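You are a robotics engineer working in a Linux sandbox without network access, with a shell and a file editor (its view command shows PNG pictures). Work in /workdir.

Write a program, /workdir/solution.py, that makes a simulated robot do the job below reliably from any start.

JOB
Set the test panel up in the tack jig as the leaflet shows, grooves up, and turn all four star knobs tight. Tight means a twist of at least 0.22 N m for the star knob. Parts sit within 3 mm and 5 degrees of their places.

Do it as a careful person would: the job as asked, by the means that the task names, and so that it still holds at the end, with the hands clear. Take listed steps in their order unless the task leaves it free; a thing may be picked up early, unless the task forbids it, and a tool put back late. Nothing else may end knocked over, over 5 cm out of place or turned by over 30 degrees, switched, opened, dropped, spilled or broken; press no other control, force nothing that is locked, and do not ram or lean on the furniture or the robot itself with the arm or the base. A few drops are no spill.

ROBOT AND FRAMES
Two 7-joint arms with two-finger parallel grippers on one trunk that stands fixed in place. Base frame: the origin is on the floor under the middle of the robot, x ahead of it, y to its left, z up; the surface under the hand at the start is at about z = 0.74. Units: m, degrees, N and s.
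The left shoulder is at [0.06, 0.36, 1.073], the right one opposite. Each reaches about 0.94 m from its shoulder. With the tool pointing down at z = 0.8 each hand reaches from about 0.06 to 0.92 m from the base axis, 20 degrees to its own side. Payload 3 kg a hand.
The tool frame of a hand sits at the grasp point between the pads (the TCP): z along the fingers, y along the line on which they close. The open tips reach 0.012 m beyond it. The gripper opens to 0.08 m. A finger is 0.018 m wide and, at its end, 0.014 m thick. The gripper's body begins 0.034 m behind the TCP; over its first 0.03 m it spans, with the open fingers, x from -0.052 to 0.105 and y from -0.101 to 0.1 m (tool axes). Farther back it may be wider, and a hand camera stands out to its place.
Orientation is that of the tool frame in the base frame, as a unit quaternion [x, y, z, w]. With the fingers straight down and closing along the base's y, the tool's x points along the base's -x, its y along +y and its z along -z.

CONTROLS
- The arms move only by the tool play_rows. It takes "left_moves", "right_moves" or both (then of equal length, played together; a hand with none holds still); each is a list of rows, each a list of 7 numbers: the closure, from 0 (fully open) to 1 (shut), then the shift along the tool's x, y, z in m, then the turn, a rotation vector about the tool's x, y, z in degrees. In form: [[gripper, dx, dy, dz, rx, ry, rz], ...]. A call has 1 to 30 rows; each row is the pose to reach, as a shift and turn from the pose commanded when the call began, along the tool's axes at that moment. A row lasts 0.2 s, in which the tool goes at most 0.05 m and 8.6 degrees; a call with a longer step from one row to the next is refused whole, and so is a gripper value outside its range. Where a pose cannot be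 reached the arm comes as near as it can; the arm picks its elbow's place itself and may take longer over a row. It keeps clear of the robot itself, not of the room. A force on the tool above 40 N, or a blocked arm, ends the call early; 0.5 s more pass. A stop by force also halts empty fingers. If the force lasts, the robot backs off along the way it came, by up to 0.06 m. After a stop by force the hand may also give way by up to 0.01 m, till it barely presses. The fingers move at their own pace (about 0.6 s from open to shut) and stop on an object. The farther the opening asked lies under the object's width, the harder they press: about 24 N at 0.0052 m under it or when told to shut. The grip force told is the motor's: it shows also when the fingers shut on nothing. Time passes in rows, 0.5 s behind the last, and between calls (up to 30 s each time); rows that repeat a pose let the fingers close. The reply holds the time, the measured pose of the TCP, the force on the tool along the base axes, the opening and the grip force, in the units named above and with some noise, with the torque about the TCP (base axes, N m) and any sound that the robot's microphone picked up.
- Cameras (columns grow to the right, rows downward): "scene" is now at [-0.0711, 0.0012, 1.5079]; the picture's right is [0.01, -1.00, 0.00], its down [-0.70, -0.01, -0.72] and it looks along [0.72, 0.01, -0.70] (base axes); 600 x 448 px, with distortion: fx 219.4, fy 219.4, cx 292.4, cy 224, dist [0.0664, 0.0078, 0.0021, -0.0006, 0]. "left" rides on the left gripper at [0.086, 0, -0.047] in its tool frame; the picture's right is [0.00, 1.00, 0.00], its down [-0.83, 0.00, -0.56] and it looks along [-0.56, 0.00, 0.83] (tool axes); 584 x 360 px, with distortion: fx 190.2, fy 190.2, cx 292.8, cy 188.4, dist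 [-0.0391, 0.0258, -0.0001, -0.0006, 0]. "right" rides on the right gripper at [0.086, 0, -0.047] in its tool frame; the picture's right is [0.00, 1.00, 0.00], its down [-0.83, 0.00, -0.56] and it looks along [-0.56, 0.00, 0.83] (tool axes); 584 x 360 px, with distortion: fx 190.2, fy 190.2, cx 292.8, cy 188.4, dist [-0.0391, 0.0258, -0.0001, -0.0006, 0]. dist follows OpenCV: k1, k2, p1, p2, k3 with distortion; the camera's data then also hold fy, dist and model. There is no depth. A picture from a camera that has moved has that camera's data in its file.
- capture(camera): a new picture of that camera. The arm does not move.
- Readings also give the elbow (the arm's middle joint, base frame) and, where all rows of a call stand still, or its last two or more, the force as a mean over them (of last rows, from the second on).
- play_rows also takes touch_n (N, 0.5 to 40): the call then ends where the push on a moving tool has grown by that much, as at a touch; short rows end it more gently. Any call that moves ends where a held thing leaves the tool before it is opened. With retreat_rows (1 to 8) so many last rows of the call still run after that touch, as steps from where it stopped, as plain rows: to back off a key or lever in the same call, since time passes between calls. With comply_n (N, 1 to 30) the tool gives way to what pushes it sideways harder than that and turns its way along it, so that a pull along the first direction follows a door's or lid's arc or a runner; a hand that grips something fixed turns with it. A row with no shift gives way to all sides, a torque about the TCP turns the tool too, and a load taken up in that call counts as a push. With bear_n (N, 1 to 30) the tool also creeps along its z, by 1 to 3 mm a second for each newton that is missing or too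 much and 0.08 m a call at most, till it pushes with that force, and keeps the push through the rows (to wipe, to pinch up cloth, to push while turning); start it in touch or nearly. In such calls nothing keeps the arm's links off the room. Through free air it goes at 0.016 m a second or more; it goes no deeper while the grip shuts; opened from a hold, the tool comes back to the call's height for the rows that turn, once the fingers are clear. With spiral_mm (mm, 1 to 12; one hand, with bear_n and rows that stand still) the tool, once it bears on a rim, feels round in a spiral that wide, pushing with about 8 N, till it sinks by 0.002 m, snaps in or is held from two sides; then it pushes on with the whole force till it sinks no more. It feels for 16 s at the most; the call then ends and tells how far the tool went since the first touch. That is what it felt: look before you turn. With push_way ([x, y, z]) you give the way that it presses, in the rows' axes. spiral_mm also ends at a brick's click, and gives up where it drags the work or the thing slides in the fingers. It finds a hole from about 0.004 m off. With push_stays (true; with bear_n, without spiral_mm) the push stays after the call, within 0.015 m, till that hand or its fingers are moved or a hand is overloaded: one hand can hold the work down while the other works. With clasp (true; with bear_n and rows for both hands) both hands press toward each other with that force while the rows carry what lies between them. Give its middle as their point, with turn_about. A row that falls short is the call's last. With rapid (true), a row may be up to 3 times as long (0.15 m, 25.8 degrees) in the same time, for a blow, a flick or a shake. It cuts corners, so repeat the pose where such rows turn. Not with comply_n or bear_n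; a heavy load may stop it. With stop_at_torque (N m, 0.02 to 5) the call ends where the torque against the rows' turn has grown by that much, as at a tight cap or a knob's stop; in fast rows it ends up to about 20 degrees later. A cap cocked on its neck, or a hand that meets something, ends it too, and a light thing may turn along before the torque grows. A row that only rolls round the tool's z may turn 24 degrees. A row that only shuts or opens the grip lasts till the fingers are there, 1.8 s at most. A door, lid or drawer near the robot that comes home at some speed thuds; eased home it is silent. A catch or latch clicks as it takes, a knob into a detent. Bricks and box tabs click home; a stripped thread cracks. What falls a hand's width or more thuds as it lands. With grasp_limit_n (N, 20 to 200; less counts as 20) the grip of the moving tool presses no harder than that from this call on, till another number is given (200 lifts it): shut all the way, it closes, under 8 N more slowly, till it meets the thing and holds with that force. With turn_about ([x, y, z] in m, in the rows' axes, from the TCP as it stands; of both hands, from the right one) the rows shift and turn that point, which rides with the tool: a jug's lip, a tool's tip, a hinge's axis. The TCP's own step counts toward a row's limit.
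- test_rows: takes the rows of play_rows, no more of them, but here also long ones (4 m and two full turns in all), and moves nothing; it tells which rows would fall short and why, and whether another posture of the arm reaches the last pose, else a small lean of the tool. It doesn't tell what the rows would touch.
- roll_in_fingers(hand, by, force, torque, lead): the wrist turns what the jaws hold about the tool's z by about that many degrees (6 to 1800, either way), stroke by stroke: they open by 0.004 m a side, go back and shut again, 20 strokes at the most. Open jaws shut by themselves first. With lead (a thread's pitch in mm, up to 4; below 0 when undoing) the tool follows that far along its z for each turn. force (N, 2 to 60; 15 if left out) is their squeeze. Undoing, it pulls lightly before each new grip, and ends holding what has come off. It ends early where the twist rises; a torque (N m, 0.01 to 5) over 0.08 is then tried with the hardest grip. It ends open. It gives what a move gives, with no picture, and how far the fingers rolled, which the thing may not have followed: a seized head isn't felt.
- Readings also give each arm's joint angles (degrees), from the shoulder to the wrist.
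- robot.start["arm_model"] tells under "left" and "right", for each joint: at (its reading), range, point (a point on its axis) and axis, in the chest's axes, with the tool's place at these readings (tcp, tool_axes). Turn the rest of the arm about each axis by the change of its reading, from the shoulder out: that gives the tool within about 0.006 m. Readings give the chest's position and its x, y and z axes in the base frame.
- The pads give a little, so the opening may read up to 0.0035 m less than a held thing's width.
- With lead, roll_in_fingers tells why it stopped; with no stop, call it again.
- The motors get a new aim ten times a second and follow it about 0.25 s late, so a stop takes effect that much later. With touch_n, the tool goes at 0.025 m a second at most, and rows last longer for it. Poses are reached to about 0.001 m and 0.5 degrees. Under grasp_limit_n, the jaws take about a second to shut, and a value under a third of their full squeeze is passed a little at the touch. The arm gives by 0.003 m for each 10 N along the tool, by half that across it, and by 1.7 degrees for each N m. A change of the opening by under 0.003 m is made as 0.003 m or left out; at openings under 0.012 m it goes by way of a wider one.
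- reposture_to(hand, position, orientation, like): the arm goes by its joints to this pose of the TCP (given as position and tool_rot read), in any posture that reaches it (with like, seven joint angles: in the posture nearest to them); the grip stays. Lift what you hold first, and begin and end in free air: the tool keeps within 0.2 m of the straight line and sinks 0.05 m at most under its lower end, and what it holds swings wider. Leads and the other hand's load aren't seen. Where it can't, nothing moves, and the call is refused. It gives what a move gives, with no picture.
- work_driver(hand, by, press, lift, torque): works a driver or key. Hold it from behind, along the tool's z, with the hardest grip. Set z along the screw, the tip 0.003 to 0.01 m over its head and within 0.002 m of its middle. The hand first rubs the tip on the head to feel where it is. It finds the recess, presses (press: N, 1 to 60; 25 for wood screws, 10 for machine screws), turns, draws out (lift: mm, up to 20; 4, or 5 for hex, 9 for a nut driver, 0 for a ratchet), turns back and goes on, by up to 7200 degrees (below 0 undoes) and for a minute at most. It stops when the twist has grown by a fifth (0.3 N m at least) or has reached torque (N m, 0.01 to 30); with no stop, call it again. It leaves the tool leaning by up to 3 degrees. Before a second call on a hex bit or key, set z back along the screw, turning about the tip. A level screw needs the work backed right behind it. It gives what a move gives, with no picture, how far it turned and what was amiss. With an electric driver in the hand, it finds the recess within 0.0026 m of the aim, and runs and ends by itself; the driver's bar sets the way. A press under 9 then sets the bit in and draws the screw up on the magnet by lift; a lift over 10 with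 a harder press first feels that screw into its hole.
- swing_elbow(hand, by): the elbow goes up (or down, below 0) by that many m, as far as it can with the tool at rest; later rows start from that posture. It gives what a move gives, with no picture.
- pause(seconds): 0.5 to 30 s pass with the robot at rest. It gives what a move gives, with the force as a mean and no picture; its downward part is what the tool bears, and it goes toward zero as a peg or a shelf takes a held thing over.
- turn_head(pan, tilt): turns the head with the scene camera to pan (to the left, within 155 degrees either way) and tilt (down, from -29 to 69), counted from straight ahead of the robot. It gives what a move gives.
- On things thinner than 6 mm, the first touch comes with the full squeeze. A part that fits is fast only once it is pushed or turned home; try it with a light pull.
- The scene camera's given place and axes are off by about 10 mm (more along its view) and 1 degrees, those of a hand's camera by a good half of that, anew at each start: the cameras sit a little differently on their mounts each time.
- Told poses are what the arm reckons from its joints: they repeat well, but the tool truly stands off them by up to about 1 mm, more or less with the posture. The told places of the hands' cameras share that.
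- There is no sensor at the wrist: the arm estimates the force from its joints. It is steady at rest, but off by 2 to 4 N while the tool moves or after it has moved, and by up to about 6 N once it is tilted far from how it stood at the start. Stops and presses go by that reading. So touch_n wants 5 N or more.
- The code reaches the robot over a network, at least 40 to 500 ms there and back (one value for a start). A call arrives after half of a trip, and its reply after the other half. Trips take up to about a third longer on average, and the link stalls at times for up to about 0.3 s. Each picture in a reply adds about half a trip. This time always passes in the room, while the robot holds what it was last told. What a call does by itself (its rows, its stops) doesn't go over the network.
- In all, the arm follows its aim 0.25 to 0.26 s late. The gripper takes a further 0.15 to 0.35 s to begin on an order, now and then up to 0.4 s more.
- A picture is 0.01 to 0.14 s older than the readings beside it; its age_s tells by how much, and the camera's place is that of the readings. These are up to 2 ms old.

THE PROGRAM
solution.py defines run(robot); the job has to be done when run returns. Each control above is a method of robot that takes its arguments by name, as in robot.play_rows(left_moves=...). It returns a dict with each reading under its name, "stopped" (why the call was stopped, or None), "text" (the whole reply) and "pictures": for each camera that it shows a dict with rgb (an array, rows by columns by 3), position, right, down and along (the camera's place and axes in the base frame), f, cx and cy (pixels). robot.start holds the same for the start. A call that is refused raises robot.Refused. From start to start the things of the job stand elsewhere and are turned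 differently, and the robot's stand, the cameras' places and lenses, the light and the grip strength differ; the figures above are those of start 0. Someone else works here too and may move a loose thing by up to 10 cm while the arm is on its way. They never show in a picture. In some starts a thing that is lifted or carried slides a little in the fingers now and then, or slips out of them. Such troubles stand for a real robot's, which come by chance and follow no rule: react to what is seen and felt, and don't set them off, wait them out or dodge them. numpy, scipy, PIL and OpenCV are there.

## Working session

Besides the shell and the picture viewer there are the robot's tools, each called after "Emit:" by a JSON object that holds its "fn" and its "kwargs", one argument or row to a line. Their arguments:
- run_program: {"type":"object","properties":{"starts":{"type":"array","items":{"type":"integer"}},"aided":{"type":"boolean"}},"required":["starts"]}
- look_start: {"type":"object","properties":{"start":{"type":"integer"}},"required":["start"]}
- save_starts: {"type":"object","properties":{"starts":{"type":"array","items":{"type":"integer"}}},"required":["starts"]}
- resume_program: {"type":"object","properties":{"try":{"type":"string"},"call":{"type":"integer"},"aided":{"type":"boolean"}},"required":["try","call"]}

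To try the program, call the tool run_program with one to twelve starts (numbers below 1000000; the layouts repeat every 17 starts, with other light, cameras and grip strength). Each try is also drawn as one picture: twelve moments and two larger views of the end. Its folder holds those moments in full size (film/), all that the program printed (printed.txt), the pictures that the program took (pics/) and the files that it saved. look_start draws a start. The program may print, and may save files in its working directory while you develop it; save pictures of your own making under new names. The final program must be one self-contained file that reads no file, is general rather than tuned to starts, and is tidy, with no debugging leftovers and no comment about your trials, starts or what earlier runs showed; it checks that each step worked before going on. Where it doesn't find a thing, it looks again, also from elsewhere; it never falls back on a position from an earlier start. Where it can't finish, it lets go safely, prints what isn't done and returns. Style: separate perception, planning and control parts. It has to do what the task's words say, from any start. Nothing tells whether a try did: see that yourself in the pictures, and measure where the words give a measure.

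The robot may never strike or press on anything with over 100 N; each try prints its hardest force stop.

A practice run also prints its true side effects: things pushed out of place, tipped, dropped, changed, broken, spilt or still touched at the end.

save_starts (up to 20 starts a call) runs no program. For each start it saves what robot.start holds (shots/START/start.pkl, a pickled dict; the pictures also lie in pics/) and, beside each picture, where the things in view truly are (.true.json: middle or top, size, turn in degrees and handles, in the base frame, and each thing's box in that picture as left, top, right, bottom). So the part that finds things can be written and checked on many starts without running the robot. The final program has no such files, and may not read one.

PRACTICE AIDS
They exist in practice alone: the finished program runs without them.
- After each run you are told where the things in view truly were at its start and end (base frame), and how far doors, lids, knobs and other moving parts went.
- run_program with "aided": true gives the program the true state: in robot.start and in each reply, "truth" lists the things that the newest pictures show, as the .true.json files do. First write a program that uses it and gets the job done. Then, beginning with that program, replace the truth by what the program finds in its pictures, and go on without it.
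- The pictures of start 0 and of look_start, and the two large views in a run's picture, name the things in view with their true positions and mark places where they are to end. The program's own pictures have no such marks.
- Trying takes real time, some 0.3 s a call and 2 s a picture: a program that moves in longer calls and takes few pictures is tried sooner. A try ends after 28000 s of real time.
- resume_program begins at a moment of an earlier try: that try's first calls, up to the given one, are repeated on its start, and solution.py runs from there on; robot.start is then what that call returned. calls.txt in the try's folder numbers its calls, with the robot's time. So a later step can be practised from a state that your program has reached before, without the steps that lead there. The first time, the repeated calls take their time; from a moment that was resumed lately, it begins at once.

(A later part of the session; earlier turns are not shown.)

```bash
cd /workdir/dev; cat src/70_work.py
```

```text
# ======================================================================
# Control: handling the parts
# ======================================================================

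PITCH = 0.00125
PROOF_TWIST = 0.5
LEEWAY = {TAB: 0.0025, BACKING: 0.0025, PIN: 0.005, KNOB: 0.0015}
NUDGES = mm((0, 0, 0), (0, 1.3, 0), (0, -1.3, 0), (1.3, 0, 0), (-1.3, 0, 0), (0, 2.6, 0), (0, -2.6, 0))


class Handler:
    """Carries out planned moves. Each raises a Setback where a check fails, with the hand empty and clear."""

    def __init__(self, crew, scout):
        self.crew, self.scout, self.bench = crew, scout, scout.bench

    def carry_out(self, move):
        arm = self.crew.use(move.side)
        try:
            if isinstance(move, Drag):
                self.drag(arm, move)
            elif move.slot:
                self.fit(arm, move)
            else:
                self.take(arm, move)
                self.set_down(arm, move.leave)
        except Setback:
            self.bench.doubt(move.thing)
            if arm.load:
                self.put_aside(arm, move)
            else:
                arm.rise(0.04)
            raise

    def put_aside(self, arm, move):
        """Get rid of the load safely: on a free spot, else where it was taken, else on what lies under it."""
        thing = arm.load
        for stand in self.bench.lay_by(move):
            with suppress(Setback):
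                self.set_down(arm, stand) if arm.load else None
        with suppress(Setback):
            if arm.load:
                arm.lower(arm.aim.raised(self.bench.table_z - thing.pose(thing.kind.model.corners)[:, 2].min()))
                arm.let_go(move.take.opening)
        arm.rise(0.02)

    def take(self, arm, move):
        """Grip the part, see that it is between the pads as planned, and lift it."""
        thing, bench = move.thing, self.bench
        thing.pose = move.take.part
        arm.intend_opening(move.take.opening)
        self.scout.sight(arm, thing, move.take.tool.raised(HOVER))
        tool = thing.pose @ move.grip.tool
        try:
            arm.move(tool.raised(0.04), rest=0)
            if not arm.move(tool, step=0.01, touch_n=12) and not arm.move(tool, step=0.003, touch_n=12):
                raise Setback(f"the fingers didn't get down beside the {thing.kind.name}")
            arm.set_opening(0.0)
            if not -0.005 < arm.opening - move.grip.width < 0.003:
                raise Setback(f"the grip missed the {thing.kind.name}")
            held, planned = arm.pose.inv() @ thing.pose, move.grip.tool.inv()
            held = Pose((held.p[0], planned.p[1], held.p[2]), planned.R)
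            thing.pose = arm.pose @ held
            if thing.kind.is_long and not thing.sure and not end_shows(thing, arm.look(), bench.bodies(thing)):
                raise Setback(f"the {thing.kind.name} isn't between the pads as it should be")
        except Setback:
            arm.reach.failed.append(tool)
            arm.let_go(move.take.opening)
            raise
        arm.load, arm.held, thing.sure = thing, held, False
        arm.move(arm.aim.raised(0.02), step=0.01, rest=0)

    def look_at_load(self, arm):
        """Take a picture and correct the load's pose in the hand by it."""
        view, before = arm.look(), arm.held
        arm.held = find_held(arm.load.kind, arm.held, view, self.bench.things(arm.load), self.bench.table_z)
        note(' held', D(arm.held @ before.inv()), truth_near(arm.load.kind, view.tool @ arm.held), 'open', arm.opening)
        return view

    def set_down(self, arm, stand):
        """Put the load on the table. Unless it is left upright, it has to be looked for again."""
        thing = arm.load
        self.crew.travel(arm, (stand.part @ arm.held.inv()).raised(0.022 if stand.part.p[2] > self.bench.table_z + 0.001 else 0.012))
        self.look_at_load(arm)
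        tool = stand.part @ arm.held.inv()
        short = arm.lower(tool, beyond=0.016)
        if short > 0.002:
            short = arm.lower(tool, 12)
        if short > 0.005 and thing.kind is PIN:
            arm.press([arm.aim] * 3, 8, spiral_mm=3)
        note('  set down', M(short))
        pose = Pose((*thing.pose.p[:2], stand.part.p[2]), stand.part.R)
        arm.let_go(stand.opening)
        thing.pose = pose
        if short > 0.003 or not thing.is_upright:
            self.bench.doubt(thing)

    def drag(self, arm, move):
        """Slide a long part over the table under the finger tips, or roll it over; then it has to be looked for again."""
        thing = move.thing
        arm.intend_opening(move.press.width)
        self.scout.sight(arm, thing, (thing.pose @ move.press.tool).raised(0.05))
        tool = thing.pose @ move.press.tool
        arm.move(tool.raised(0.008), rest=0)
        short = arm.lower(tool, beyond=0.006)
        if short > 0.002:
            short = arm.lower(tool, 12, beyond=0.006)
        if abs(short) > 0.004:
            raise Setback(f"the finger tips didn't meet the top of the {thing.kind.name}")
        way = [arm.aim] * 3
        for shift in move.shifts:
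            way += arm.reach.between(way[-1], way[0].shifted(shift), 0.01)
        arm.press(way + way[-1:], 18)
        thing.pose, thing.sure = thing.pose.shifted((arm.pose.p - tool.p) * (1, 1, 0)), False
        arm.rise(0.05, rest=2)
        if not thing.is_upright:
            self.bench.doubt(thing)
            return
        seen = refit(thing.kind, thing.pose, [arm.look()], self.bench.bodies(thing))
        note(' dragged', round(seen.score, 2), D(thing.pose.inv() @ seen.pose))
        if seen.score < 0.3:
            raise Setback(f"the {thing.kind.name} didn't come along")
        thing.pose = seen.pose

    def fit(self, arm, move):
        """Take a part, bring it into its slot, let go and see that it sits there."""
        slot, bench = move.slot, self.bench
        self.take(arm, move)
        self.insert(arm, move)
        if slot.kind is KNOB:
            self.start_thread(arm)
        arm.let_go(move.leave.opening)
        bench.forget(move.thing)
        move.thing.pose = (bench.jig.pose @ slot.place).raised(0.001 * (slot.kind is KNOB))
        bench.fitted[slot] = move.thing
        self.scout.confirm(arm, slot)

    def insert(self, arm, move):
        """Bring the load over its slot and let it down, a little to one side or another if it doesn't go in."""
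        slot, jig = move.slot, self.scout.jig_for[arm.side]
        place = self.bench.jig.pose.inv() @ move.leave.part
        early = place.p[2] - slot.place.p[2]
        depth, aside = slot.entry - early, slot.place.R @ mm(1.5, 0, 0) * (slot.kind is SILL)
        over = (jig @ place.shifted(aside) @ arm.held.inv()).raised(depth + 0.008)
        if slot.kind is PIN:
            over = over.shifted(jig.R @ (np.sign(place.p[0]) * 0.004, 0, 0))
            self.crew.travel(arm, over.raised(0.04))
            arm.move(over, step=0.01, rest=2, touch_n=15)
        else:
            self.crew.travel(arm, over)
        nudge = np.zeros(3)
        for attempt, usual_nudge in enumerate(NUDGES):
            tool, high_end = self.line_up(arm, move, place)
            nudge = nudge - mm(0, high_end, 0) if attempt and high_end else usual_nudge
            spot = tool.shifted(jig.R @ (aside + nudge))
            arm.move(spot.raised(depth + 0.003), step=0.005)
            short = self.seat(arm, spot, slot.kind, early)
            if short < LEEWAY.get(slot.kind, 0.003):
                break
            clear = max(depth + 0.004 - short * (not slot.kind.is_long), 0.003)
            arm.move(arm.pose.raised(clear), step=0.005, rest=2, free=False)
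            if slot.kind is KNOB and attempt % 3 == 0:
                self.feel_slide(arm, spot.raised(depth))
        else:
            arm.reach.failed.append(tool)
            raise Setback(f"{slot} doesn't go in")
        if slot.kind is SILL:
            spot = spot.shifted(-jig.R @ aside)
            arm.move(arm.aim.raised(0.0015), Pose((*spot.p[:2], arm.aim.p[2] + 0.001), spot.R), step=0.001, free=False)
            arm.lower(spot)
            note('  slide', M(arm.pose.p - tool.p), arm.force)

    def line_up(self, arm, move, place):
        """From a picture over the slot: the tool's pose that brings the load to its place, and which end has swung up (0 for none)."""
        bench, kind, jig = self.bench, move.slot.kind, self.scout.jig_for[arm.side]
        view = self.look_at_load(arm)
        load = view.tool @ arm.held
        jig = fit_jig(jig, view, bench.bodies(move.thing)[1:] + [(kind.model, load)])
        tool, swing = jig @ place @ arm.held.inv(), arm.held.angle_to(move.grip.tool.inv())
        if abs(arm.opening - move.grip.width + 0.001) > 0.0045 or swing > 12 or swing > 2.5 and not (
                arm.reach.allows(tool) and bench.obstacles(move.thing).clearance(tool, move.leave.opening) > 0):
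            raise Setback(f"the {kind.name} has shifted in the fingers")
        lengthwise = jig.R.T @ load.R[:, 1]
        return tool, np.sign(lengthwise[1] * lengthwise[2]) * (abs(lengthwise[2]) > 0.04)

    def feel_slide(self, arm, on_tip):
        """Find how far the knob has slid down in the fingers, by setting the rim of its hub on the stud's tip."""
        height, on_tip = arm.aim.p[2] - on_tip.p[2], on_tip.shifted(on_tip.R[:, 1] * 0.005)
        arm.move(on_tip.raised(height + 0.002), step=0.005)
        slide = arm.lower(on_tip, beyond=0.007)
        note('  felt', M(slide))
        arm.held = arm.held.shifted(-UP @ on_tip.R * slide)
        arm.move(arm.pose.raised(0.005), step=0.005, rest=2, free=False)

    def seat(self, arm, tool, kind, early):
        """Let the load down, push if it stops short, and then feel round for the way in; gives how far short it ends."""
        beyond = 0.002 if kind is PIN and early > 0.001 else 0.004
        short = arm.lower(tool, 7, beyond)
        note('  lower', M(arm.pose.p - tool.p), arm.force)
        if short > 0.002 and kind is not KNOB:
            short = arm.lower(tool, 14, beyond)
            note('  firm', M(arm.pose.p - tool.p), arm.force)
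        if short > 0.0025 and kind in (BACKING, TAB, PIN, CLAMP) and early < 0.001:
            arm.press([arm.aim] * 3, 8, spiral_mm=3)
            short = arm.pose.p[2] - tool.p[2]
            note('  spiral', M(arm.pose.p - tool.p), arm.force, arm.stopped[28:60])
        return short

    def start_thread(self, arm):
        """Screw the knob that is held on its stud's tip most of the way down, and try it with a light pull."""
        start, arm.load = arm.pose, None
        for _ in range(3):
            self.spin(arm, 1800)
            arm.set_opening(0.0)
            if arm.opening < 0.025:
                arm.let_go(0.05)
                raise Setback("the star knob came off its stud")
            low = arm.aim
            arm.move(low.raised(0.006), step=0.002, touch_n=10, free=False)
            rise = arm.pose.p[2] - low.p[2]
            note('  pull', M(rise), arm.force, arm.opening)
            arm.lower(low, 10, 0.0) if rise > 0.004 else arm.move(low, step=0.002, free=False)
            if rise < 0.004:
                return
            arm.set_opening(0.046)
            arm.move(Pose(start.p, arm.aim.R))

    def spin(self, arm, degrees):
        """Screw the knob between the fingers down by so many degrees, or till it comes up tight."""
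        start, rolled = arm.pose, 0.0
        for _ in range(6):
            rolled += arm.roll(degrees - rolled, torque=0.35, lead=PITCH / MM)
            note('  roll', round(rolled), arm.stopped[:40], M(arm.pose.p - start.p))
            if "nothing" in arm.stopped:
                return
            tight = "torque asked" in arm.stopped
            arm.move(Pose(start.p - UP * PITCH * rolled / 360, arm.aim.R))
            if tight or degrees - rolled < 20:
                return

    def twist(self, arm, axis):
        """Shut the fingers on the knob, turn it a little further about its stud and give the twist that it bears."""
        idle = arm.torque[2]
        arm.set_opening(0.0)
        for _ in range(16):
            arm.play([arm.aim.turned(UP, -0.8, axis)] * 2, free=False)
            if arm.torque[2] - idle > PROOF_TWIST:
                break
        note('   twist', round(arm.torque[2] - idle, 2), arm.opening)
        return arm.torque[2] - idle

    def tighten(self, slot):
        """Turn a knob that is on its stud till it bears the proof twist; tells whether it did so from the first."""
        bench, knob = self.bench, self.bench.fitted[slot]
        side, stand = bench.knob_stand(slot)
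        if stand is None:
            raise Setback(f"no hand gets at {slot}")
        arm, jig = self.crew.use(side), self.scout.jig_for[side]
        tool, axis = jig @ bench.jig.pose.inv() @ stand.tool, jig(slot.place.p)
        for attempt in range(5):
            arm.intend_opening(stand.opening)
            seen = best_fit((KNOB,), jig @ slot.place, [self.crew.picture_from(arm, tool.raised(0.04))], bench.bodies(knob))
            note('tighten', slot, side, round(seen.score, 2), truth_near(KNOB, seen.pose))
            reached = arm.move(tool.turned(UP, wrap(seen.pose.yaw - stand.part.yaw, 60), axis), step=0.01, rest=2, touch_n=15)
            twist = self.twist(arm, axis) if reached else 0.0
            there, arm.aim = arm.opening > 0.025, arm.pose
            arm.set_opening(stand.opening)
            if reached and there and twist < PROOF_TWIST:
                self.spin(arm, 1080)
            arm.let_go(stand.opening)
            if not there:
                bench.doubt(knob)
                raise Setback(f"{slot} isn't on its stud")
            if twist >= PROOF_TWIST:
                knob.pose = bench.jig.pose @ slot.place
                return attempt == 0
        raise Setback(f"{slot} doesn't come up tight")


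# ======================================================================
# Control: the job
# ======================================================================

MOVES_PER_SLOT = 16


class Job:
    """Works through the leaflet, planning each move from what the bench holds at that moment."""

    def __init__(self, robot):
        self.crew = Crew(robot)
        self.scout = Scout(self.crew)
        self.tight = set()

    def do(self):
        self.scout.get_bearings()
        self.finish()

    def finish(self):
        bench, handler = self.scout.bench, Handler(self.crew, self.scout)
        for _ in range(4):
            self.fill_slots(bench, handler)
            try:
                self.tighten_knobs(bench, handler)
            except Setback as setback:
                print(f"Setback: {setback}")
                note('SETBACK', setback)
                continue
            for end in SIGNS:
                self.scout.review_fitted(self.scout.look_round(bench.jig.pose((0, end * 0.07, 0))))
            if not bench.open_slots():
                return

    def fill_slots(self, bench, handler):
        tries = Counter()
        self.scout.search()
        while bench.open_slots():
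            slot = bench.open_slots()[0]
            tries[slot] += 1
            if tries[slot] > MOVES_PER_SLOT:
                raise Setback(f"{slot} couldn't be fitted")
            move = bench.next_move(slot)
            note(describe(self, slot, move))
            try:
                handler.carry_out(move) if move else self.look_again(bench, slot, tries)
            except Setback as setback:
                print(f"Setback: {setback}")
                note('SETBACK', setback)
            self.scout.search()
            self.tight.clear()

    def look_again(self, bench, slot, tries):
        """With no move in sight for a slot, have the parts for it looked for afresh."""
        tries[slot] += MOVES_PER_SLOT // 3
        things = [thing for thing in bench.loose if thing.kind is slot.kind or bench.is_astray(thing)]
        for thing in things:
            bench.doubt(thing)
        if not any(thing.kind is slot.kind for thing in things):
            bench.missing.append(Thing(slot.kind, bench.jig.pose))

    def tighten_knobs(self, bench, handler):
        """Go round the knobs till all are found tight, as turning one may ease its fellow."""
        slots = [slot for slot in bench.slots if slot.kind is KNOB]
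        for _ in range(4):
            for slot in slots:
                if slot not in self.tight:
                    if not handler.tighten(slot):
                        self.tight -= {other for other in slots if other.place.p[0] == slot.place.p[0]}
                    self.tight.add(slot)
            slots.reverse()

    def left_undone(self):
        bench = self.scout.bench
        slots = bench.slots if bench else leaflet()
        return ([f"{slot} isn't fitted" for slot in slots if not bench or slot not in bench.fitted]
                + [f"{slot} isn't tight" for slot in slots if slot.kind is KNOB and slot not in self.tight])


def run(robot):
    job = Job(robot)
    try:
        job.do()
    except Setback as setback:
        print(f"Giving up: {setback}")
    for side in sorted(job.crew.busy):
        with suppress(Setback):
            job.crew.park(job.crew.arms[side])
    undone = job.left_undone()
    print("Not done: " + "; ".join(undone) if undone else "The panel is set up and all four knobs are tight.")
```

```bash
cd /workdir/dev; cat src/52_plan.py src/50_reach.py
```

```text
# ======================================================================
# Planning: the leaflet's steps, grips and clear ways
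# ======================================================================

AWKWARD = 20.0


@dataclass(eq=False)
class Slot:
    """A part's place in the jig. It first meets the jig or its neighbours `entry` metres above that place."""
    kind: Kind
    place: Pose
    entry: float
    where: str

    def __str__(self):
        return f"the {self.where}{self.kind.name}"


def leaflet():
    """The slots in the order of the leaflet's steps; within a step, those that the right arm can't reach come first."""
    depths, ends = {1: "far ", -1: "near "}, {1: "left ", -1: "right "}
    corners = [(a, b, depths[a] + ends[b]) for b in (1, -1) for a in (1, -1)]
    return [
        *(Slot(BACKING, Pose((a * 0.027, 0, 0)), 0.005, depths[a]) for a in (1, -1)),
        *(Slot(TAB, Pose((a * 0.022, b * 0.096, 0)), 0.005, where) for a, b, where in corners),
        Slot(MIDDLE, Pose((0, 0, 0.015)), 0.022, ""),
        *(Slot(SILL, Pose.flat(a * 0.0475, 0, 0.015, 90 - 90 * a), 0.022, depths[a]) for a in (-1, 1)),
        *(Slot(PIN, Pose((a * HOLE_X, b * HOLE_Y, -0.016)), 0.016, where) for a, b, where in corners),
        *(Slot(CLAMP, Pose((a * STUD_X, 0, 0.053)), 0.022, depths[a]) for a in (1, -1)),
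        *(Slot(KNOB, Pose((a * STUD_X, b * STUD_Y, 0.065)), 0.010, where) for a, b, where in corners),
    ]


@dataclass(eq=False)
class Grip:
    """A way to hold a part: the tool's pose in the part's frame, and the width between the pads."""
    tool: Pose
    width: float
    cost: float


def grip_at(kind, x, y, tip, top, yaw, lean, width, cost):
    """Pads closing along `yaw` on faces that end at height `top`, with their lowest corner at height `tip`."""
    sin, cos = np.sin(np.radians(lean)), np.cos(np.radians(lean))
    height = tip + 0.012 * cos + 0.009 * abs(sin)
    patch = np.stack(np.meshgrid(np.linspace(-0.009, 0.009, 19), [0], np.linspace(-0.007, 0.012, 20)), -1).reshape(-1, 3)
    patch = hand_pose((0, 0, height), yaw, lean)(patch)
    centre = patch[patch[:, 2] < top].mean(0)
    tool = hand_pose((x - centre[0], y - centre[1], height), yaw, lean)
    part = tool.inv()(kind.model.cloud)
    gap = min(solid.distance(part).min() for solid in gripper_model(round(width, 3)).solids if solid.tag == "body")
    return Grip(tool, width, cost) if gap > 0.003 else None


@lru_cache(maxsize=None)
def grips(kind):
    """The grips worth trying on this kind of part. A lean below zero lifts the camera, which shows the work best."""
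    if kind.is_long:
        x, tip, top, width = {BACKING: (0, 2.5, 15, 18), MIDDLE: (0, 2.5, 11, 54), SILL: (14, 24, 38, 22), CLAMP: (0, 2, 12, 22)}[kind]
        best = -22 if kind is CLAMP else -10
        rows = [(x, y, tip, top, yaw, lean, width, (y / 15) ** 2 + ((lean - best) / 20) ** 2)
                for y in (0, -10, 10, -20, 20) for lean in (18, 10, 0, -10, -16, -22, -28, -34)
                for yaw in ((90, -90) if kind is SILL else (90,))]
    elif kind is TAB:
        rows = [(0, 0, tip, 37, yaw, lean, width, ((tip - 22) / 8) ** 2 + ((lean + 10) / 20) ** 2)
                for tip in (19, 22, 25, 28) for lean in (20, 10, 0, -10, -20) for yaw, width in ((0, 30), (90, 26))]
    elif kind is PIN:
        rows = [(x, 0, tip, 49, 0, lean, 22, ((tip - 35) / 5) ** 2 + ((lean + 10) / 25) ** 2 + (x / 3) ** 2)
                for tip in (35, 38, 41, 43, 45) for lean in (12, 0, -8, -14, -20, -24) for x in ((0, -1.5, -3) if lean < -10 else (0,))]
    else:
        rows = [(0, 0, 13, 26, 0, lean, 34, (lean / 15) ** 2 + AWKWARD * (abs(lean) > 10)) for lean in (0, -8, -12, -16, -20, 8, 12)]
    made = [grip_at(kind, *mm(x, y, tip, top), yaw, lean, width * MM, cost) for x, y, tip, top, yaw, lean, width, cost in rows]
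    return [grip for grip in made if grip]


@lru_cache(maxsize=None)
def pinches(kind):
    """Grips from all round, for a part that may lie any way. Each closes along one of the part's axes, through a point."""
    X, Y, Z = 0, 1, 2
    lines = {TAB: [(X, 26, (0, y, z)) for y in (0, 4) for z in (18, 25, 11)] + [(Y, 30, (x, 0, z)) for x in (0, 4) for z in (18, 25, 11)]
             + [(Z, 37, (0, 0, 18.5))],
             PIN: [(X, 22, (0, 0, z)) for z in (32, 24, 40)] + [(Z, 51, (0, 0, 25.5))],
             KNOB: [(axis, width, (0, 0, z)) for axis, width in ((Y, 34), (X, 40)) for z in (18, 22)]
             + [(X, 18, (0, 0, 3)), (Z, 26, (0, 0, 13))],
             BACKING: [(axis, width, (0, y, 7.5)) for axis, width in ((X, 18), (Z, 15)) for y in (0, -20, 20)],
             CLAMP: [(axis, width, (0, y, 6)) for axis, width in ((X, 22), (Z, 12)) for y in (0, -20, 20)],
             MIDDLE: [(axis, width, (x, y, z)) for axis, width, x, z in ((X, 54, 0, 6), (X, 44, 0, 18), (Z, 22, 12, 11)) for y in (0, -20, 20)],
             SILL: [(axis, width, (x, y, z)) for y in (0, -20, 20) for axis, width, x, z
                    in ((X, 22, 14, 29), (X, 50, 0, 16), (Z, 38, 14, 19), (Z, 22, -12, 11))]}[kind]
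    made = []
    for (axis, width, point), angle, depth, sign in itertools.product(lines, range(0, 360, 5), (2.5, 5.5, 8.5), SIGNS):
        across = sign * np.eye(3)[axis]
        ahead = turn(across, angle) @ np.roll(across, 1)
        tool = Pose(mm(*point) - depth * MM * ahead, np.column_stack([np.cross(across, ahead), across, ahead]))
        made.append(Grip(tool, width * MM, np.sum((tool((0, 0, 0.0025)) - kind.middle) ** 2) / 0.02 ** 2 + (depth - 2.5) / 8))
    return made


def slants(grip, poses, table_z):
    """The (pose, cost) options, best first, among these poses of a part at which this grip keeps the hand off the table."""
    options = []
    for pose in poses:
        across, ahead = pose.R[2] @ grip.tool.R[:, 1:]
        if ahead < -0.55 and abs(across) < 0.42:
            gap = (pose @ grip.tool)(gripper_model(round(grip.width + 0.012, 3)).corners)[:, 2].min() - table_z
            if gap > 0.0015:
                options.append((pose, 2 * (1 - ahead ** 2) + 20 * across ** 2 + ramp(gap, 0.005, 0.0015)))
    return sorted(options, key=lambda option: option[1])


def releases(kind, rest):
    """The (poses, cost) from which a part settles into this rest: as it is or, if it is steady there, a little tipped."""
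    steady = kind in (TAB, KNOB) or kind is PIN and 45 < rest.tilt < 135
    tipped = [rest.turned(axis, angle) for axis in np.eye(3)[:2] for angle in (-15, -10, 10, 15)] if steady else []
    tipped = [pose.raised(-pose(kind.model.corners)[:, 2].min()) for pose in tipped]
    return [([pose @ symmetry for pose in poses for symmetry in kind.symmetries], cost) for poses, cost in (([rest], 0), (tipped, 1))]


def resting_yaws(kind, lying):
    """The yaws at which to put a part down. On its side it is to lie crosswise, as the hand leans best to the left or right."""
    if kind.is_long:
        return 0, 180
    top = np.degrees(np.arctan2(lying.R[1, 2], lying.R[0, 2]))
    return np.array([60, 90, 120, -60, -90, -120]) - top if 30 < lying.tilt < 150 else np.arange(0, 360, 30)


@lru_cache(maxsize=None)
def presses(kind):
    """Ways to set both finger tips on a long part, one behind the other along it; off its middle they reach it from farther."""
    spots = {SILL: ((14, 38), (7, 38), (-13, 22)), MIDDLE: ((0, 22), (10, 22), (-10, 22)),
             BACKING: ((6, 15), (-6, 15)), CLAMP: ((0, 12), (4, 12), (-4, 12))}[kind]
    made = []
    for yaw, lean, (x, z), end in itertools.product((0, 180), (0, -12, -24, -30, -35, -40, -44, -48, 12, 24, 30, 34), spots, (0, -1, 1)):
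        tool, aside = hand_pose((0, 0, 0), yaw, lean), ((x, z) != spots[0]) + abs(end)
        spot = mm(x, 0, z) + (0, end * (kind.half[1] - 0.05), 0)
        tool = tool.shifted(spot - tool((0.009 * np.sign(lean), 0, 0.012)))
        if (lean <= -35 or not aside) and kind.model.distance(tool(gripper_model(0.06).cloud)).min() > -0.0005:
            made.append(Grip(tool, 0.06, (lean / 30) ** 2 + (lean > 0) + 2 * aside + (z < kind.height)))
    return sorted(made, key=lambda press: press.cost)


def toppling_presses(kind, pose, ahead):
    """Ways to set both finger tips on the leading upper edge of a long part; none if a pull there would only slide it."""
    centre, corners = pose(kind.middle), pose(kind.model.corners)
    forward, heights = (corners - centre) @ ahead, corners[:, 2] - corners[:, 2].min()
    top, foot = forward[heights > heights.max() - 0.001], forward[heights < 0.001]
    if heights.max() < max(0.75 * np.ptp(forward), 3 * (foot.max() - top.max())):
        return []
    spot = np.append((centre + ahead * (top.max() - 0.003))[:2], corners[:, 2].max())
    tools = [(hand_pose((0, 0, 0), np.degrees(np.arctan2(ahead[1], ahead[0])), lean), -0.009 if lean < 0 else 0.009)
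             for lean in (-35, -30, -40, 0, 8, 16) if lean >= 0 or 0.006 < np.ptp(top) < 0.02]
    return [Grip(pose.inv() @ tool.shifted(spot - tool((edge, 0, 0.012))), 0.06, 0.0) for tool, edge in tools]


class Obstacles:
    """The surfaces of the things on the table, as points."""

    def __init__(self, things, table_z):
        self.table_z = table_z
        self.points = np.vstack([thing.pose(thing.kind.model.cloud) for thing in things])
        self.points = self.points[self.points[:, 2] > table_z + 0.001]

    def near(self, point, radius):
        return self.points[(np.abs(self.points[:, 0] - point[0]) < radius) & (np.abs(self.points[:, 1] - point[1]) < radius)]

    def clearance(self, tool, opening):
        """The least gap between the hand and the things; what lies lower than the finger tips doesn't count."""
        model, points = gripper_model(round(opening, 3)), self.near(tool((0, 0, -0.08)), 0.17)
        bottom = tool(model.corners)[:, 2].min()
        local = tool.inv()(points[points[:, 2] > bottom - 0.001])
        gaps = [0.05]
        for solid in model.solids:
            close = local[(np.abs(local - solid.centre) < solid.extent + 0.012).all(1)]
            gaps.append(solid.distance(close).min(initial=0.05) - (0.001 if solid.tag == "body" else 0))
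        return min(gaps) if bottom > self.table_z else -1.0

    @cached_property
    def relief(self):
        """The greatest height within about a centimetre, on a grid of 5 mm."""
        heights = np.full((300, 400), self.table_z, np.float32)
        np.maximum.at(heights, self.cell(self.points), self.points[:, 2])
        return cv2.dilate(heights, np.ones((5, 5)))

    @staticmethod
    def cell(points):
        return np.clip(points[..., 0] * 200, 0, 299).astype(int), np.clip(points[..., 1] * 200 + 200, 0, 399).astype(int)

    def route(self, reach, start, goal, body, margin, detours=(), peril=lambda spots, fall: 0.0):
        """Waypoints of the way, straight or by a detour's places, on which the body clears everything and hangs lowest."""
        count = int((np.linalg.norm(goal.p - start.p) + 0.2 * bool(detours)) / 0.007 + reach.turning(start, goal) / 5) + 3
        steps = np.arange(count)
        turns = np.array([tool.R for tool in reach.blend(start, goal, steps / (count - 1))])
        bodies, ways = (body @ turns.transpose(0, 2, 1)).astype(np.float32), []
        for places in [(), *detours]:
            corners = np.array([start.p, *places, goal.p])[:, :2]
            along = np.append(0, np.cumsum(np.linalg.norm(np.diff(corners, axis=0), axis=1) + 1e-6))
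            bends = np.rint(along / along[-1] * (count - 1)).astype(int)
            if np.diff(bends).min() < 2 or along[-1] > 0.009 * count:
                continue
            spots = np.column_stack([np.interp(steps, bends, corners[:, k]) for k in (0, 1)])
            turned = np.minimum(steps * (count - 1) // bends[max(len(places), 1)], count - 1)
            below = self.relief[self.cell(bodies[turned, :, :2] + spots[:, None].astype(np.float32))]
            heights = np.maximum((below - bodies[turned, :, 2]).max(1) + margin, min(start.p[2], goal.p[2]))
            heights[[0, -1]] = np.maximum(heights[[0, -1]], (start.p[2], goal.p[2]))
            stops = sorted({a + i for a, b in zip(bends, bends[1:]) for i in taut_string(heights[a:b + 1])})
            path = np.column_stack([spots, np.interp(steps, stops, heights[stops])])
            fall = path[:, 2] + bodies[turned, :, 2].min(1) - self.table_z
            lengths = np.linalg.norm(np.gradient(path, axis=0), axis=1) + 0.03 * np.isin(steps, stops)
            cost = lengths @ ((fall + 0.01) * (1 + peril(spots, fall)))
            ways.append((cost, bool(places), [Pose(path[i], turns[turned[i]]) for i in stops]))
        tools = next(tools for _, bent, tools in sorted(ways, key=lambda way: way[0]) if not bent or all(map(reach.allows, tools)))
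        return [reach.drawn_in(tool, reach.LEAST_SPARE - 0.001) for tool in tools]


def taut_string(heights):
    """The indices at which a string drawn tight over these evenly spaced heights bends, with its two ends."""
    excess = heights - np.linspace(heights[0], heights[-1], len(heights))
    bend = int(excess.argmax())
    if excess[bend] < 0.001:
        return [0, len(heights) - 1]
    return taut_string(heights[:bend + 1]) + [bend + i for i in taut_string(heights[bend:])[1:]]


@dataclass(eq=False)
class Stand:
    """Where the tool stands to take or leave a part, and how wide it opens there."""
    part: Pose
    tool: Pose
    opening: float
    cost: float


def best_stand(reach, grip, options, obstacles, gaps, rise):
    """The cheapest of the (part pose, cost) options at which the arm can hold this grip, and also `rise` above it."""
    best, ranked = None, []
    for part, cost in options:
        tool = part @ grip.tool
        if reach.allows(tool) and reach.spare(tool.raised(rise)) > reach.LEAST_SPARE:
            ranked.append((cost + reach.effort(tool), part, tool))
    for cost, part, tool in sorted(ranked, key=lambda row: row[0]):
        for gap in gaps:
            least = cost + (gaps[0] - gap) * 100
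            if best is None or least < best.cost:
                opening = min(grip.width + 2 * gap, MAX_OPENING)
                clearance = obstacles.clearance(tool, opening)
                total = least + 2 * ramp(clearance, 0.006, 0.001) ** 2
                if clearance > 0.001 and (best is None or total < best.cost):
                    best = Stand(part, tool, opening, total)
    return best
# ======================================================================
# Planning: what an arm can reach
# ======================================================================

MAX_OPENING = 0.08
POINTING_DOWN = np.diag([-1.0, 1.0, -1.0])


def reading_pose(reply, side):
    return Pose(reply[side + "_position"], Rotation.from_quat(reply[side + "_tool_rot"]).as_matrix())


def hand_pose(position, yaw=0.0, lean=0.0):
    """The tool pointing down, turned about the vertical, then leant about its closing line toward its camera."""
    return Pose(position, turn(UP, yaw) @ turn((0, 1, 0), -lean) @ POINTING_DOWN)


class Reach:
    """The limits of one arm: how far its wrist gets from its shoulder, and how far its hand turns and bends."""

    UPPER_ARM, FOREARM, FOREARM_SKEW = 0.3266, 0.3928, 12.1
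    LEAST_SPARE, LEAST_DIP = 0.006, -0.05
    WRIST_BEHIND_TOOL, WRIST_OFF_AXIS = 0.207, 0.088
    ROLL_RANGE = (-200.0, 114.0)

    def __init__(self, start, side):
        self.shoulder = np.array(start["chest position"]) + start["arm_model"][side]["point"][0]
        self.sign = 1 if side == "left" else -1
        self.failed = []

    def wrist(self, pose):
        """From the shoulder to the middle of the wrist."""
        axis = pose.R[:, 2]
        offset = pose.p - self.WRIST_BEHIND_TOOL * axis - self.shoulder
        return offset - self.WRIST_OFF_AXIS * unit(offset - axis * (offset @ axis))

    def spare(self, pose):
        """Metres by which the arm is short of its full stretch."""
        return self.UPPER_ARM + self.FOREARM - float(np.linalg.norm(self.wrist(pose)))

    def dip(self, pose):
        """The sine of the angle by which the tool points below the forearm's line; above it the wrist would flip over."""
        wrist = self.wrist(pose)
        length = np.linalg.norm(wrist)
        corner = np.arccos(np.clip((length ** 2 + self.FOREARM ** 2 - self.UPPER_ARM ** 2) / (2 * length * self.FOREARM), -1, 1))
        slope = np.arcsin(wrist[2] / length) - corner - np.radians(self.FOREARM_SKEW)
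        return float(pose.R[:, 2] @ (unit(wrist * (1, 1, 0)) * np.sin(slope) - UP * np.cos(slope)))

    def roll(self, pose):
        """About what the last joint reads at this pose, with the elbow up."""
        x, y, _ = (unit(self.wrist(pose)) - 0.5 * UP) @ pose.R
        centre = np.mean(self.ROLL_RANGE)
        return centre + wrap(-self.sign * np.degrees(np.arctan2(y, -x)) - centre)

    def split(self, pose):
        """The tool's orientation as a swing away from straight down and a yaw within the wrist's range."""
        axis = np.cross(-UP, pose.R[:, 2])
        swing = unit(axis) * np.arctan2(np.linalg.norm(axis), -pose.R[2, 2])
        yaw = Pose(R=Rotation.from_rotvec(-swing).as_matrix() @ pose.R @ POINTING_DOWN).yaw
        x, y, _ = self.wrist(pose)
        about = self.sign * self.roll(pose) + np.degrees(np.arctan2(y, x))
        return swing, about + wrap(yaw - about)

    def allows(self, pose):
        low, high = self.ROLL_RANGE
        return self.spare(pose) > self.LEAST_SPARE and low < self.roll(pose) < high and self.dip(pose) > self.LEAST_DIP

    def effort(self, pose):
        """A cost for standing at this pose: near the stretch, near the wrist's limits, or near where a move has failed."""
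        roll, leaning = self.roll(pose) - np.mean(self.ROLL_RANGE), 1 - pose.R[2, 2] ** 2
        offsets = [max(np.linalg.norm(pose.p - other.p) / 0.03, pose.angle_to(other) / 6) for other in self.failed]
        return (ramp(self.spare(pose), 0.035, 0.006) ** 2 + (0.3 + 2 * leaning) * (roll / 150) ** 4
                + ramp(self.dip(pose), 0.25, self.LEAST_DIP) + ramp(np.array(offsets), 2.5, 0.5).sum())

    def drawn_in(self, pose, spare):
        """The pose, moved level toward the shoulder till the arm has this much to spare."""
        way = unit((self.shoulder - pose.p) * (1, 1, 0))
        for _ in range(4):
            pose = pose.shifted(way * max(spare - self.spare(pose), 0))
        return pose

    def bearing(self, point):
        return float(np.degrees(np.arctan2(*(point - self.shoulder)[1::-1])))

    def blend(self, start, goal, shares):
        """Poses at these shares of the straight way, with the hand turning the way its wrist allows."""
        (swing_a, yaw_a), (swing_b, yaw_b) = self.split(start), self.split(goal)
        return [Pose(start.p + (goal.p - start.p) * t,
                     Rotation.from_rotvec(swing_a + (swing_b - swing_a) * t).as_matrix()
                     @ turn(UP, yaw_a + (yaw_b - yaw_a) * t) @ POINTING_DOWN) for t in shares]

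    def turning(self, start, goal):
        (swing_a, yaw_a), (swing_b, yaw_b) = self.split(start), self.split(goal)
        return abs(yaw_b - yaw_a) + np.degrees(np.linalg.norm(swing_b - swing_a))

    def between(self, start, goal, step=0.04):
        """The rows of the straight way, easing in and out."""
        length = max(np.linalg.norm(goal.p - start.p) / step, self.turning(start, goal) / 7.5)
        count = int(np.ceil(length)) + 2 if length > 1 else 1
        pace = np.minimum(np.minimum(np.arange(1, count + 1), np.arange(count, 0, -1)) / 3, 1)
        return self.blend(start, goal, np.cumsum(pace) / pace.sum())
```

```bash
cd /workdir/dev; cat src/54_bench.py
```

```text
# ======================================================================
# Planning: what is where, and what to do next
# ======================================================================

HOVER = 0.085
THREAD_TRAVEL = 0.0075
TAKING_GAPS = (0.008, 0.005, 0.003)


@dataclass(eq=False)
class Transfer:
    """A part is taken up and left in a slot or, with no slot, on the table."""
    side: str
    thing: Thing
    grip: Grip
    take: Stand
    leave: Stand
    slot: Slot = None

    @property
    def cost(self):
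        return self.grip.cost + self.take.cost + self.leave.cost


@dataclass(eq=False)
class Drag:
    """The finger tips bear on a long part and go by these shifts; it slides along or, if it isn't upright, rolls over."""
    side: str
    thing: Thing
    press: Grip
    shifts: list


def alike(kind, pose):
    """The (pose, cost) options that all look like the part at this pose."""
    return [(pose @ symmetry, 0.0) for symmetry in kind.symmetries]


@contextmanager
def supposing(thing, pose):
    """For planning ahead: the thing is at this pose for the time being."""
    before, thing.pose = thing.pose, pose
    try:
        yield
    finally:
        thing.pose = before


class Bench:
    """What is known of the table: the jig, the loose things, the parts in their slots and those that are missing."""

    def __init__(self, reaches, jig, outline):
        self.reaches, self.outline = reaches, outline
        self.table_edges = ConvexHull(outline.reshape(-1, 2)).equations
        self.jig = Thing(JIG, jig)
        self.table_z = jig.p[2] - PLATE_THICKNESS
        self.slots = leaflet()
        self.loose, self.missing, self.fitted = [], [], {}

    def things(self, without=None):
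        return [thing for thing in (self.jig, *self.loose, *self.fitted.values()) if thing is not without]

    def bodies(self, without=None):
        return [thing.body for thing in self.things(without)]

    def obstacles(self, without=None):
        return Obstacles(self.things(without), self.table_z)

    def open_slots(self):
        return [slot for slot in self.slots if slot not in self.fitted]

    def forget(self, thing):
        self.loose = [other for other in self.loose if other is not thing]
        self.missing = [other for other in self.missing if other is not thing]
        self.fitted = {slot: other for slot, other in self.fitted.items() if other is not thing}

    def doubt(self, thing):
        """Book a thing as missing; its pose then only tells where to look first."""
        self.forget(thing)
        self.missing.append(thing)

    def enter(self, thing):
        """Book a thing that has been found: in an open slot if it sits there, else as loose."""
        for slot in self.open_slots():
            place = self.jig.pose @ slot.place
            rise = np.clip(thing.pose.p[2] - place.p[2], 0, THREAD_TRAVEL) * (slot.kind is KNOB)
            place = Pose(place.p + UP * rise, thing.pose.R if slot.kind is KNOB and thing.is_upright else place.R)
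            if slot.kind is thing.kind and thing.distance_to(place) < (0.0027 if slot.kind in (MIDDLE, SILL) else 0.0035):
                self.fitted[slot] = Thing(slot.kind, place)
                return
        self.loose.append(thing)

    def is_astray(self, thing):
        """Whether a loose part has fallen over, or lies on the jig or on something else."""
        on_jig = (np.abs(self.jig.pose.inv()(thing.pose(thing.kind.model.cloud))[:, :2]) < JIG.half - 0.003).all(1).any()
        return thing.kind is not RACK and (on_jig or not thing.is_upright or thing.pose.p[2] > self.table_z + 0.007)

    def inset(self, spots):
        """How far inside the table's edge the spots lie."""
        return -(spots[..., :2] @ self.table_edges[:, :2].T + self.table_edges[:, 2]).max(-1)

    def remoteness(self, spots):
        """How far the spots are, on the level, from the nearer shoulder."""
        return np.min([np.linalg.norm(spots[..., :2] - reach.shoulder[:2], axis=-1) for reach in self.reaches.values()], axis=0)

    def peril(self, spots, fall):
        """How bad it is to lose a part from this height over these spots: it may leave the table or the reach, or hit the jig."""
        room = np.minimum(self.inset(spots), 0.88 - self.remoteness(spots))
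        over_jig = (np.abs((spots - self.jig.pose.p[:2]) @ self.jig.pose.R[:2, :2]) < JIG.half).all(1)
        return 3 * ramp(room / (0.04 + 1.5 * fall), 1, 0) + 30 * ramp(room, 0.03, 0) + 0.7 * over_jig

    def detours(self, start, goal):
        """Lists of places by which a load may go round the jig's studs and come to its goal square on."""
        jig = self.jig.pose
        firsts = [*jig([(x, y, 0) for x in (-0.16, 0, 0.1) for y in (-0.22, -0.14, 0.14, 0.22)]), (start + goal) / 2]
        lasts = [goal + jig.R @ (x, y, 0) for x, y in ((-0.11, 0), (-0.16, 0), (-0.05, 0), (0.03, 0), (0, 0.06), (0, -0.06))]
        lasts += [goal + unit(start - goal) * 0.07]
        return [(place,) for place in firsts + lasts] + list(itertools.product(firsts, lasts))

    def nearest_side(self, point):
        return min(self.reaches, key=lambda side: np.linalg.norm(self.reaches[side].shoulder - point))

    def covers(self, spots):
        """Whether the spots are on the table and not far beyond the arms' reach."""
        return (self.remoteness(spots) < 0.92) & (self.inset(spots) > 0)

    def area(self, centre, radius):
        """The spots round the centre, 4 mm apart, that the bench covers."""
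        spots = centre[:2] + np.stack(np.meshgrid(*[np.arange(-radius, radius, 0.004)] * 2), -1).reshape(-1, 2)
        return spots[(np.linalg.norm(spots - centre[:2], axis=1) < radius) & self.covers(spots)]

    def search_places(self):
        """Places from which, taken together, all of the table within reach can be seen closely."""
        return [self.jig.pose((x, y, 0)) for x in (-0.13, 0.07) for y in (-0.48, -0.25, 0, 0.23, 0.44)]

    def viewpoints(self, side, point):
        """Tool poses from which the hand's camera sees a place from several sides, clear of the leaflet behind the jig."""
        reach, obstacles = self.reaches[side], self.obstacles()
        point = point - self.jig.pose.R[:, 0] * max(self.jig.pose.inv()(point)[0] - 0.085, 0)
        height = max(self.table_z + 0.135, obstacles.near(point, 0.06)[:, 2].max(initial=0) + 0.06)
        poses = [reach.drawn_in(hand_pose((*point[:2], height), reach.bearing(point) + reach.sign * yaw, lean), 0.02)
                 for yaw, lean in ((70, 0), (0, 10), (-90, 0), (-180, -20))]
        return [pose for pose in poses if reach.allows(pose)]

    def slot_options(self, slot):
        """The (pose, cost) at which a part may be let go in its slot; a pin may slide the last of the way alone."""
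        place = self.jig.pose @ slot.place
        if slot.kind is PIN:
            return [((place @ Pose.flat(0, 0, 0, half + extra)).raised(up), 300 * up + abs(extra) / 20)
                    for half in (0, 180) for extra in (0, -4, 4) for up in (0, 0.004, 0.008, 0.011)]
        return alike(slot.kind, place.raised(THREAD_TRAVEL) if slot.kind is KNOB else place)

    def knob_stand(self, slot):
        """The arm and its stand for turning a knob that is on its stud, as upright as its reach allows."""
        obstacles, options = self.obstacles(self.fitted[slot]), alike(KNOB, self.jig.pose @ slot.place)
        stands = [(grip, side, best_stand(reach, grip, options, obstacles, (0.009,), 0.05))
                  for grip in grips(KNOB) for side, reach in self.reaches.items()]
        return min((row for row in stands if row[2]), key=lambda row: 3 * row[0].cost + row[2].cost, default=(None,) * 3)[1:]

    def has_room(self, kind, pose, obstacles, gap, border=0.012):
        """Whether a part could stand at this pose, with this gap to everything else and this border to the table's edge."""
        if self.inset(pose([(a * kind.half[0], b * kind.half[1], 0) for a in SIGNS for b in SIGNS])).min() < border:
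            return False
        local = pose.inv()(obstacles.near(pose.p, 0.2))
        return not (np.abs(local[local[:, 2] > 0.002, :2]) < kind.half + gap).all(1).any()

    def free_spots(self, thing, sides, count):
        """Free poses on the table that these arms reach well: before the jig for both arms, beside it for one."""
        obstacles, spots = self.obstacles(thing), []
        wanted = (-0.17, 0) if len(sides) == 2 else (-0.06, self.reaches[sides[0]].sign * 0.27)
        offsets = sorted(itertools.product(np.arange(-0.2, 0.08, 0.015), np.arange(-0.51, 0.52, 0.03)),
                         key=lambda offset: np.linalg.norm(np.subtract(offset, wanted)))
        for gap, offset in itertools.product((0.035, 0.02) if len(sides) == 2 else (0.06, 0.035, 0.02), offsets):
            pose = self.jig.pose @ Pose((*offset, -PLATE_THICKNESS))
            if (all(self.reaches[side].spare(hand_pose(pose.p + UP * 0.02)) > 0.03 for side in sides)
                    and all(np.linalg.norm(pose.p - spot.p) > 0.028 for spot in spots)
                    and self.has_room(thing.kind, pose, obstacles, gap, 0.012 if len(sides) == 2 else gap)):
                spots.append(pose)
                if len(spots) == count:
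                    break
        return spots

    def next_move(self, slot):
        """The next move toward filling this slot, or None. Parts that are astray are seen to first."""
        for thing in sorted(filter(self.is_astray, self.loose), key=lambda thing: -thing.centre[2]):
            move = thing.kind is slot.kind and thing.is_upright and self.fit([thing], slot)
            move = move or self.topple(thing) or self.tidy(thing) or self.drag([thing])
            if move:
                return move
        things = [thing for thing in self.loose if thing.kind is slot.kind and thing.is_upright]
        return (self.fit(things, slot) or self.relay(things, slot) or self.drag(things) or self.fit(things, slot, np.inf)
                or self.relay(things, slot, np.inf) or next(filter(None, map(self.tidy, things)), None))

    def fit(self, things, slot, limit=AWKWARD):
        move = self.transfer(things, self.slot_options(slot), slot)
        return move if move and move.cost < limit else None

    def transfer(self, things, options, slot=None):
        """The cheapest way to move one of these upright things to one of the (pose, cost) options, or None."""
        best = None
        for thing in things:
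            obstacles = self.obstacles(thing)
            for grip, (side, reach) in itertools.product(sorted(grips(thing.kind), key=lambda grip: grip.cost), self.reaches.items()):
                if best and grip.cost >= best.cost:
                    break
                take = best_stand(reach, grip, alike(thing.kind, thing.pose), obstacles, TAKING_GAPS, HOVER)
                leave = take and best_stand(reach, grip, options, obstacles, (0.0025,) if slot else (0.005, 0.0025), 0.06)
                if leave and (best is None or grip.cost + take.cost + leave.cost < best.cost):
                    best = Transfer(side, thing, grip, take, leave, slot)
        return best

    def relay(self, things, slot, limit=AWKWARD):
        """A move to a place from which either arm can take the part on to its slot."""
        for thing in sorted(things, key=lambda thing: np.linalg.norm(thing.pose.p - self.jig.pose.p)):
            for spot in self.free_spots(thing, tuple(self.reaches), 14):
                first = self.transfer([thing], alike(thing.kind, spot))
                with supposing(thing, first.leave.part if first else spot):
                    if first and self.fit([thing], slot, limit):
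                        return first
        return None

    def lay_by(self, plan):
        """Stands at which the part of a transfer that has failed can be put down again."""
        options = [option for spot in self.free_spots(plan.thing, (plan.side,), 4) for option in alike(plan.thing.kind, spot)]
        aside = plan.slot and best_stand(self.reaches[plan.side], plan.grip, options, self.obstacles(plan.thing), (0.005,), 0.06)
        return [aside, plan.take] if aside else [plan.take]

    def tidy(self, thing, tilt_below=181):
        """A move that sets a part down on a free spot: upright, or else in a way that lets the next move right it further."""
        poses = [thing.pose @ symmetry for symmetry in thing.kind.symmetries]
        takes = {grip: options for grip in pinches(thing.kind) if (options := slants(grip, poses, self.table_z))}
        for rest in sorted((rest for rest in thing.kind.rests if rest.tilt < tilt_below), key=lambda rest: rest.tilt):
            for move in itertools.islice(self.turnings(thing, takes, rest), 8):
                up = move.leave.part.R @ max((rest.R[2] @ s.R for s in thing.kind.symmetries), key=lambda v: v @ move.leave.part.R[2])
                with supposing(thing, move.leave.part.turned(np.cross(up, UP), np.degrees(np.arccos(min(up[2], 1))))):
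                    thing.pose = thing.pose.raised(self.table_z - thing.pose(thing.kind.model.corners)[:, 2].min())
                    if rest.tilt < 3 or self.topple(thing) or self.tidy(thing, rest.tilt - 5):
                        return move
        return None

    def turnings(self, thing, takes, rest):
        """Moves, the best first, that leave a part in this rest at one free spot and yaw after another."""
        kind, obstacles, given = thing.kind, self.obstacles(thing), []
        spots = {side: self.free_spots(thing, (side,), 6) for side in self.reaches}
        ways = [(grip.cost + options[0][1] + leaves[0][1] + extra, grip, leaves[0][0], leaves[0][1] + extra)
                for poses, extra in releases(kind, rest) for grip, options in takes.items() if (leaves := slants(grip, poses, 0))]
        ways.sort(key=lambda way: way[0])

        @lru_cache(maxsize=None)
        def take_with(grip, side):
            stand = best_stand(self.reaches[side], grip, takes[grip], obstacles, TAKING_GAPS, HOVER)
            return stand if stand and self.comes_down_clear(thing, grip, stand) else None

        while True:
            best = None
            for (least, grip, lying, cost), side in itertools.product(ways[:400], self.reaches):
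                if best and least + 0.5 >= best.cost:
                    break
                if take_with(grip, side):
                    options = [(spot @ Pose.flat(0, 0, 0, yaw) @ lying, cost + 0.1 * rank)
                               for rank, spot in enumerate(spots[side]) for yaw in resting_yaws(kind, lying)]
                    options = [(pose, cost) for pose, cost in options if not any(
                        np.linalg.norm(pose.p - other.p) < 0.04 and pose.R[:, 2] @ other.R[:, 2] > 0.7 for other in given)]
                    leave = best_stand(self.reaches[side], grip, options, obstacles, (0.006,), 0.06)
                    if leave and (best is None or grip.cost + take_with(grip, side).cost + leave.cost < best.cost):
                        best = Transfer(side, thing, grip, take_with(grip, side), leave)
            if best is None:
                return
            given.append(best.leave.part)
            yield best

    def comes_down_clear(self, thing, grip, stand):
        """Whether the open hand can sink to this stand past all overhangs, and shut with only its pads on the part."""
        if Obstacles([thing], self.table_z).clearance(stand.tool, grip.width + 0.005) < 0.0005:
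            return False
        everything = self.obstacles()
        return all(everything.clearance(stand.tool.raised(rise), stand.opening) > 0.001 for rise in (0, 0.006, 0.012, 0.02, 0.03))

    def topple(self, thing):
        """A pull at the upper edge of a long part on its side or back, which rolls it a quarter turn toward upright."""
        kind, pose, heights = thing.kind, thing.pose, thing.pose(thing.kind.model.corners)[:, 2]
        if not kind.is_long or pose.tilt < 45 or abs(pose.R[2, 1]) > 0.03:
            return None
        obstacles, foot = self.obstacles(thing), np.append(thing.centre[:2], heights.min())
        for ahead in np.outer(SIGNS, unit(np.cross(pose.R[:, 1], UP))):
            shift, forward = ahead * (np.ptp(heights) + 0.007), np.cross(UP, ahead)
            if ((pose.turned(forward, 90).tilt < pose.tilt or kind is CLAMP)
                    and self.has_room(kind, Pose(foot + shift, np.column_stack([ahead, forward, UP])), obstacles, 0.006)):
                for press, side in itertools.product(toppling_presses(kind, pose, ahead), self.reaches):
                    if all(self.bears(side, press, pose.shifted(v), obstacles) for v in (0, shift, shift - UP * 0.008)):
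                        return Drag(side, thing, press, [shift])
        return None

    def bears(self, side, press, pose, obstacles):
        """Whether this arm can well bear on a part at this pose."""
        stand = best_stand(self.reaches[side], press, [(pose, 0.0)], obstacles, (0.0,), 0.05)
        return stand is not None and stand.cost < 2.5

    def drag(self, things):
        """A short slide, lengthwise and then across, toward where a long part is easy to grip."""
        slides = sorted(itertools.product(np.arange(-0.18, 0.181, 0.012), np.arange(-0.12, 0.121, 0.03)),
                        key=lambda v: abs(v[0]) + 1.5 * abs(v[1]))
        for limit, thing in itertools.product((0.3, 1.0, 2.5), [t for t in things if t.kind.is_long and t.is_upright]):
            obstacles, side = self.obstacles(thing), self.nearest_side(thing.pose.p)
            reach, grip = self.reaches[side], min(grips(thing.kind), key=lambda grip: grip.cost)

            def is_easy(shift):
                stand = best_stand(reach, grip, alike(thing.kind, thing.pose.shifted(shift)), obstacles, TAKING_GAPS[:1], HOVER)
                return stand and stand.cost < limit

            def bears(press, shift):
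                return self.bears(side, press, thing.pose.shifted(shift), obstacles)

            usable = [press for press in presses(thing.kind) if bears(press, np.zeros(3))]
            for across, along in slides if usable and not is_easy(np.zeros(3)) else ():
                corner, end = thing.pose.R @ (0, along, 0), thing.pose.R @ (across, along, 0)
                way = [*np.linspace(np.zeros(3), corner, 5), *np.linspace(corner, end, 12)]
                if is_easy(end) and all(self.has_room(thing.kind, thing.pose.shifted(v), obstacles,
                                                      min(0.006, np.linalg.norm(v) / 3 - 0.002)) for v in way[::-1]):
                    borne = {press: list(itertools.takewhile(lambda v: bears(press, v), way)) for press in usable}
                    press = max(usable, key=lambda press: len(borne[press]))
                    if len(borne[press]) == len(way) or len(borne[press]) > 5 and np.linalg.norm(borne[press][-1] - corner) > 0.025:
                        return Drag(side, thing, press, [corner, borne[press][-1]])
        return None
```

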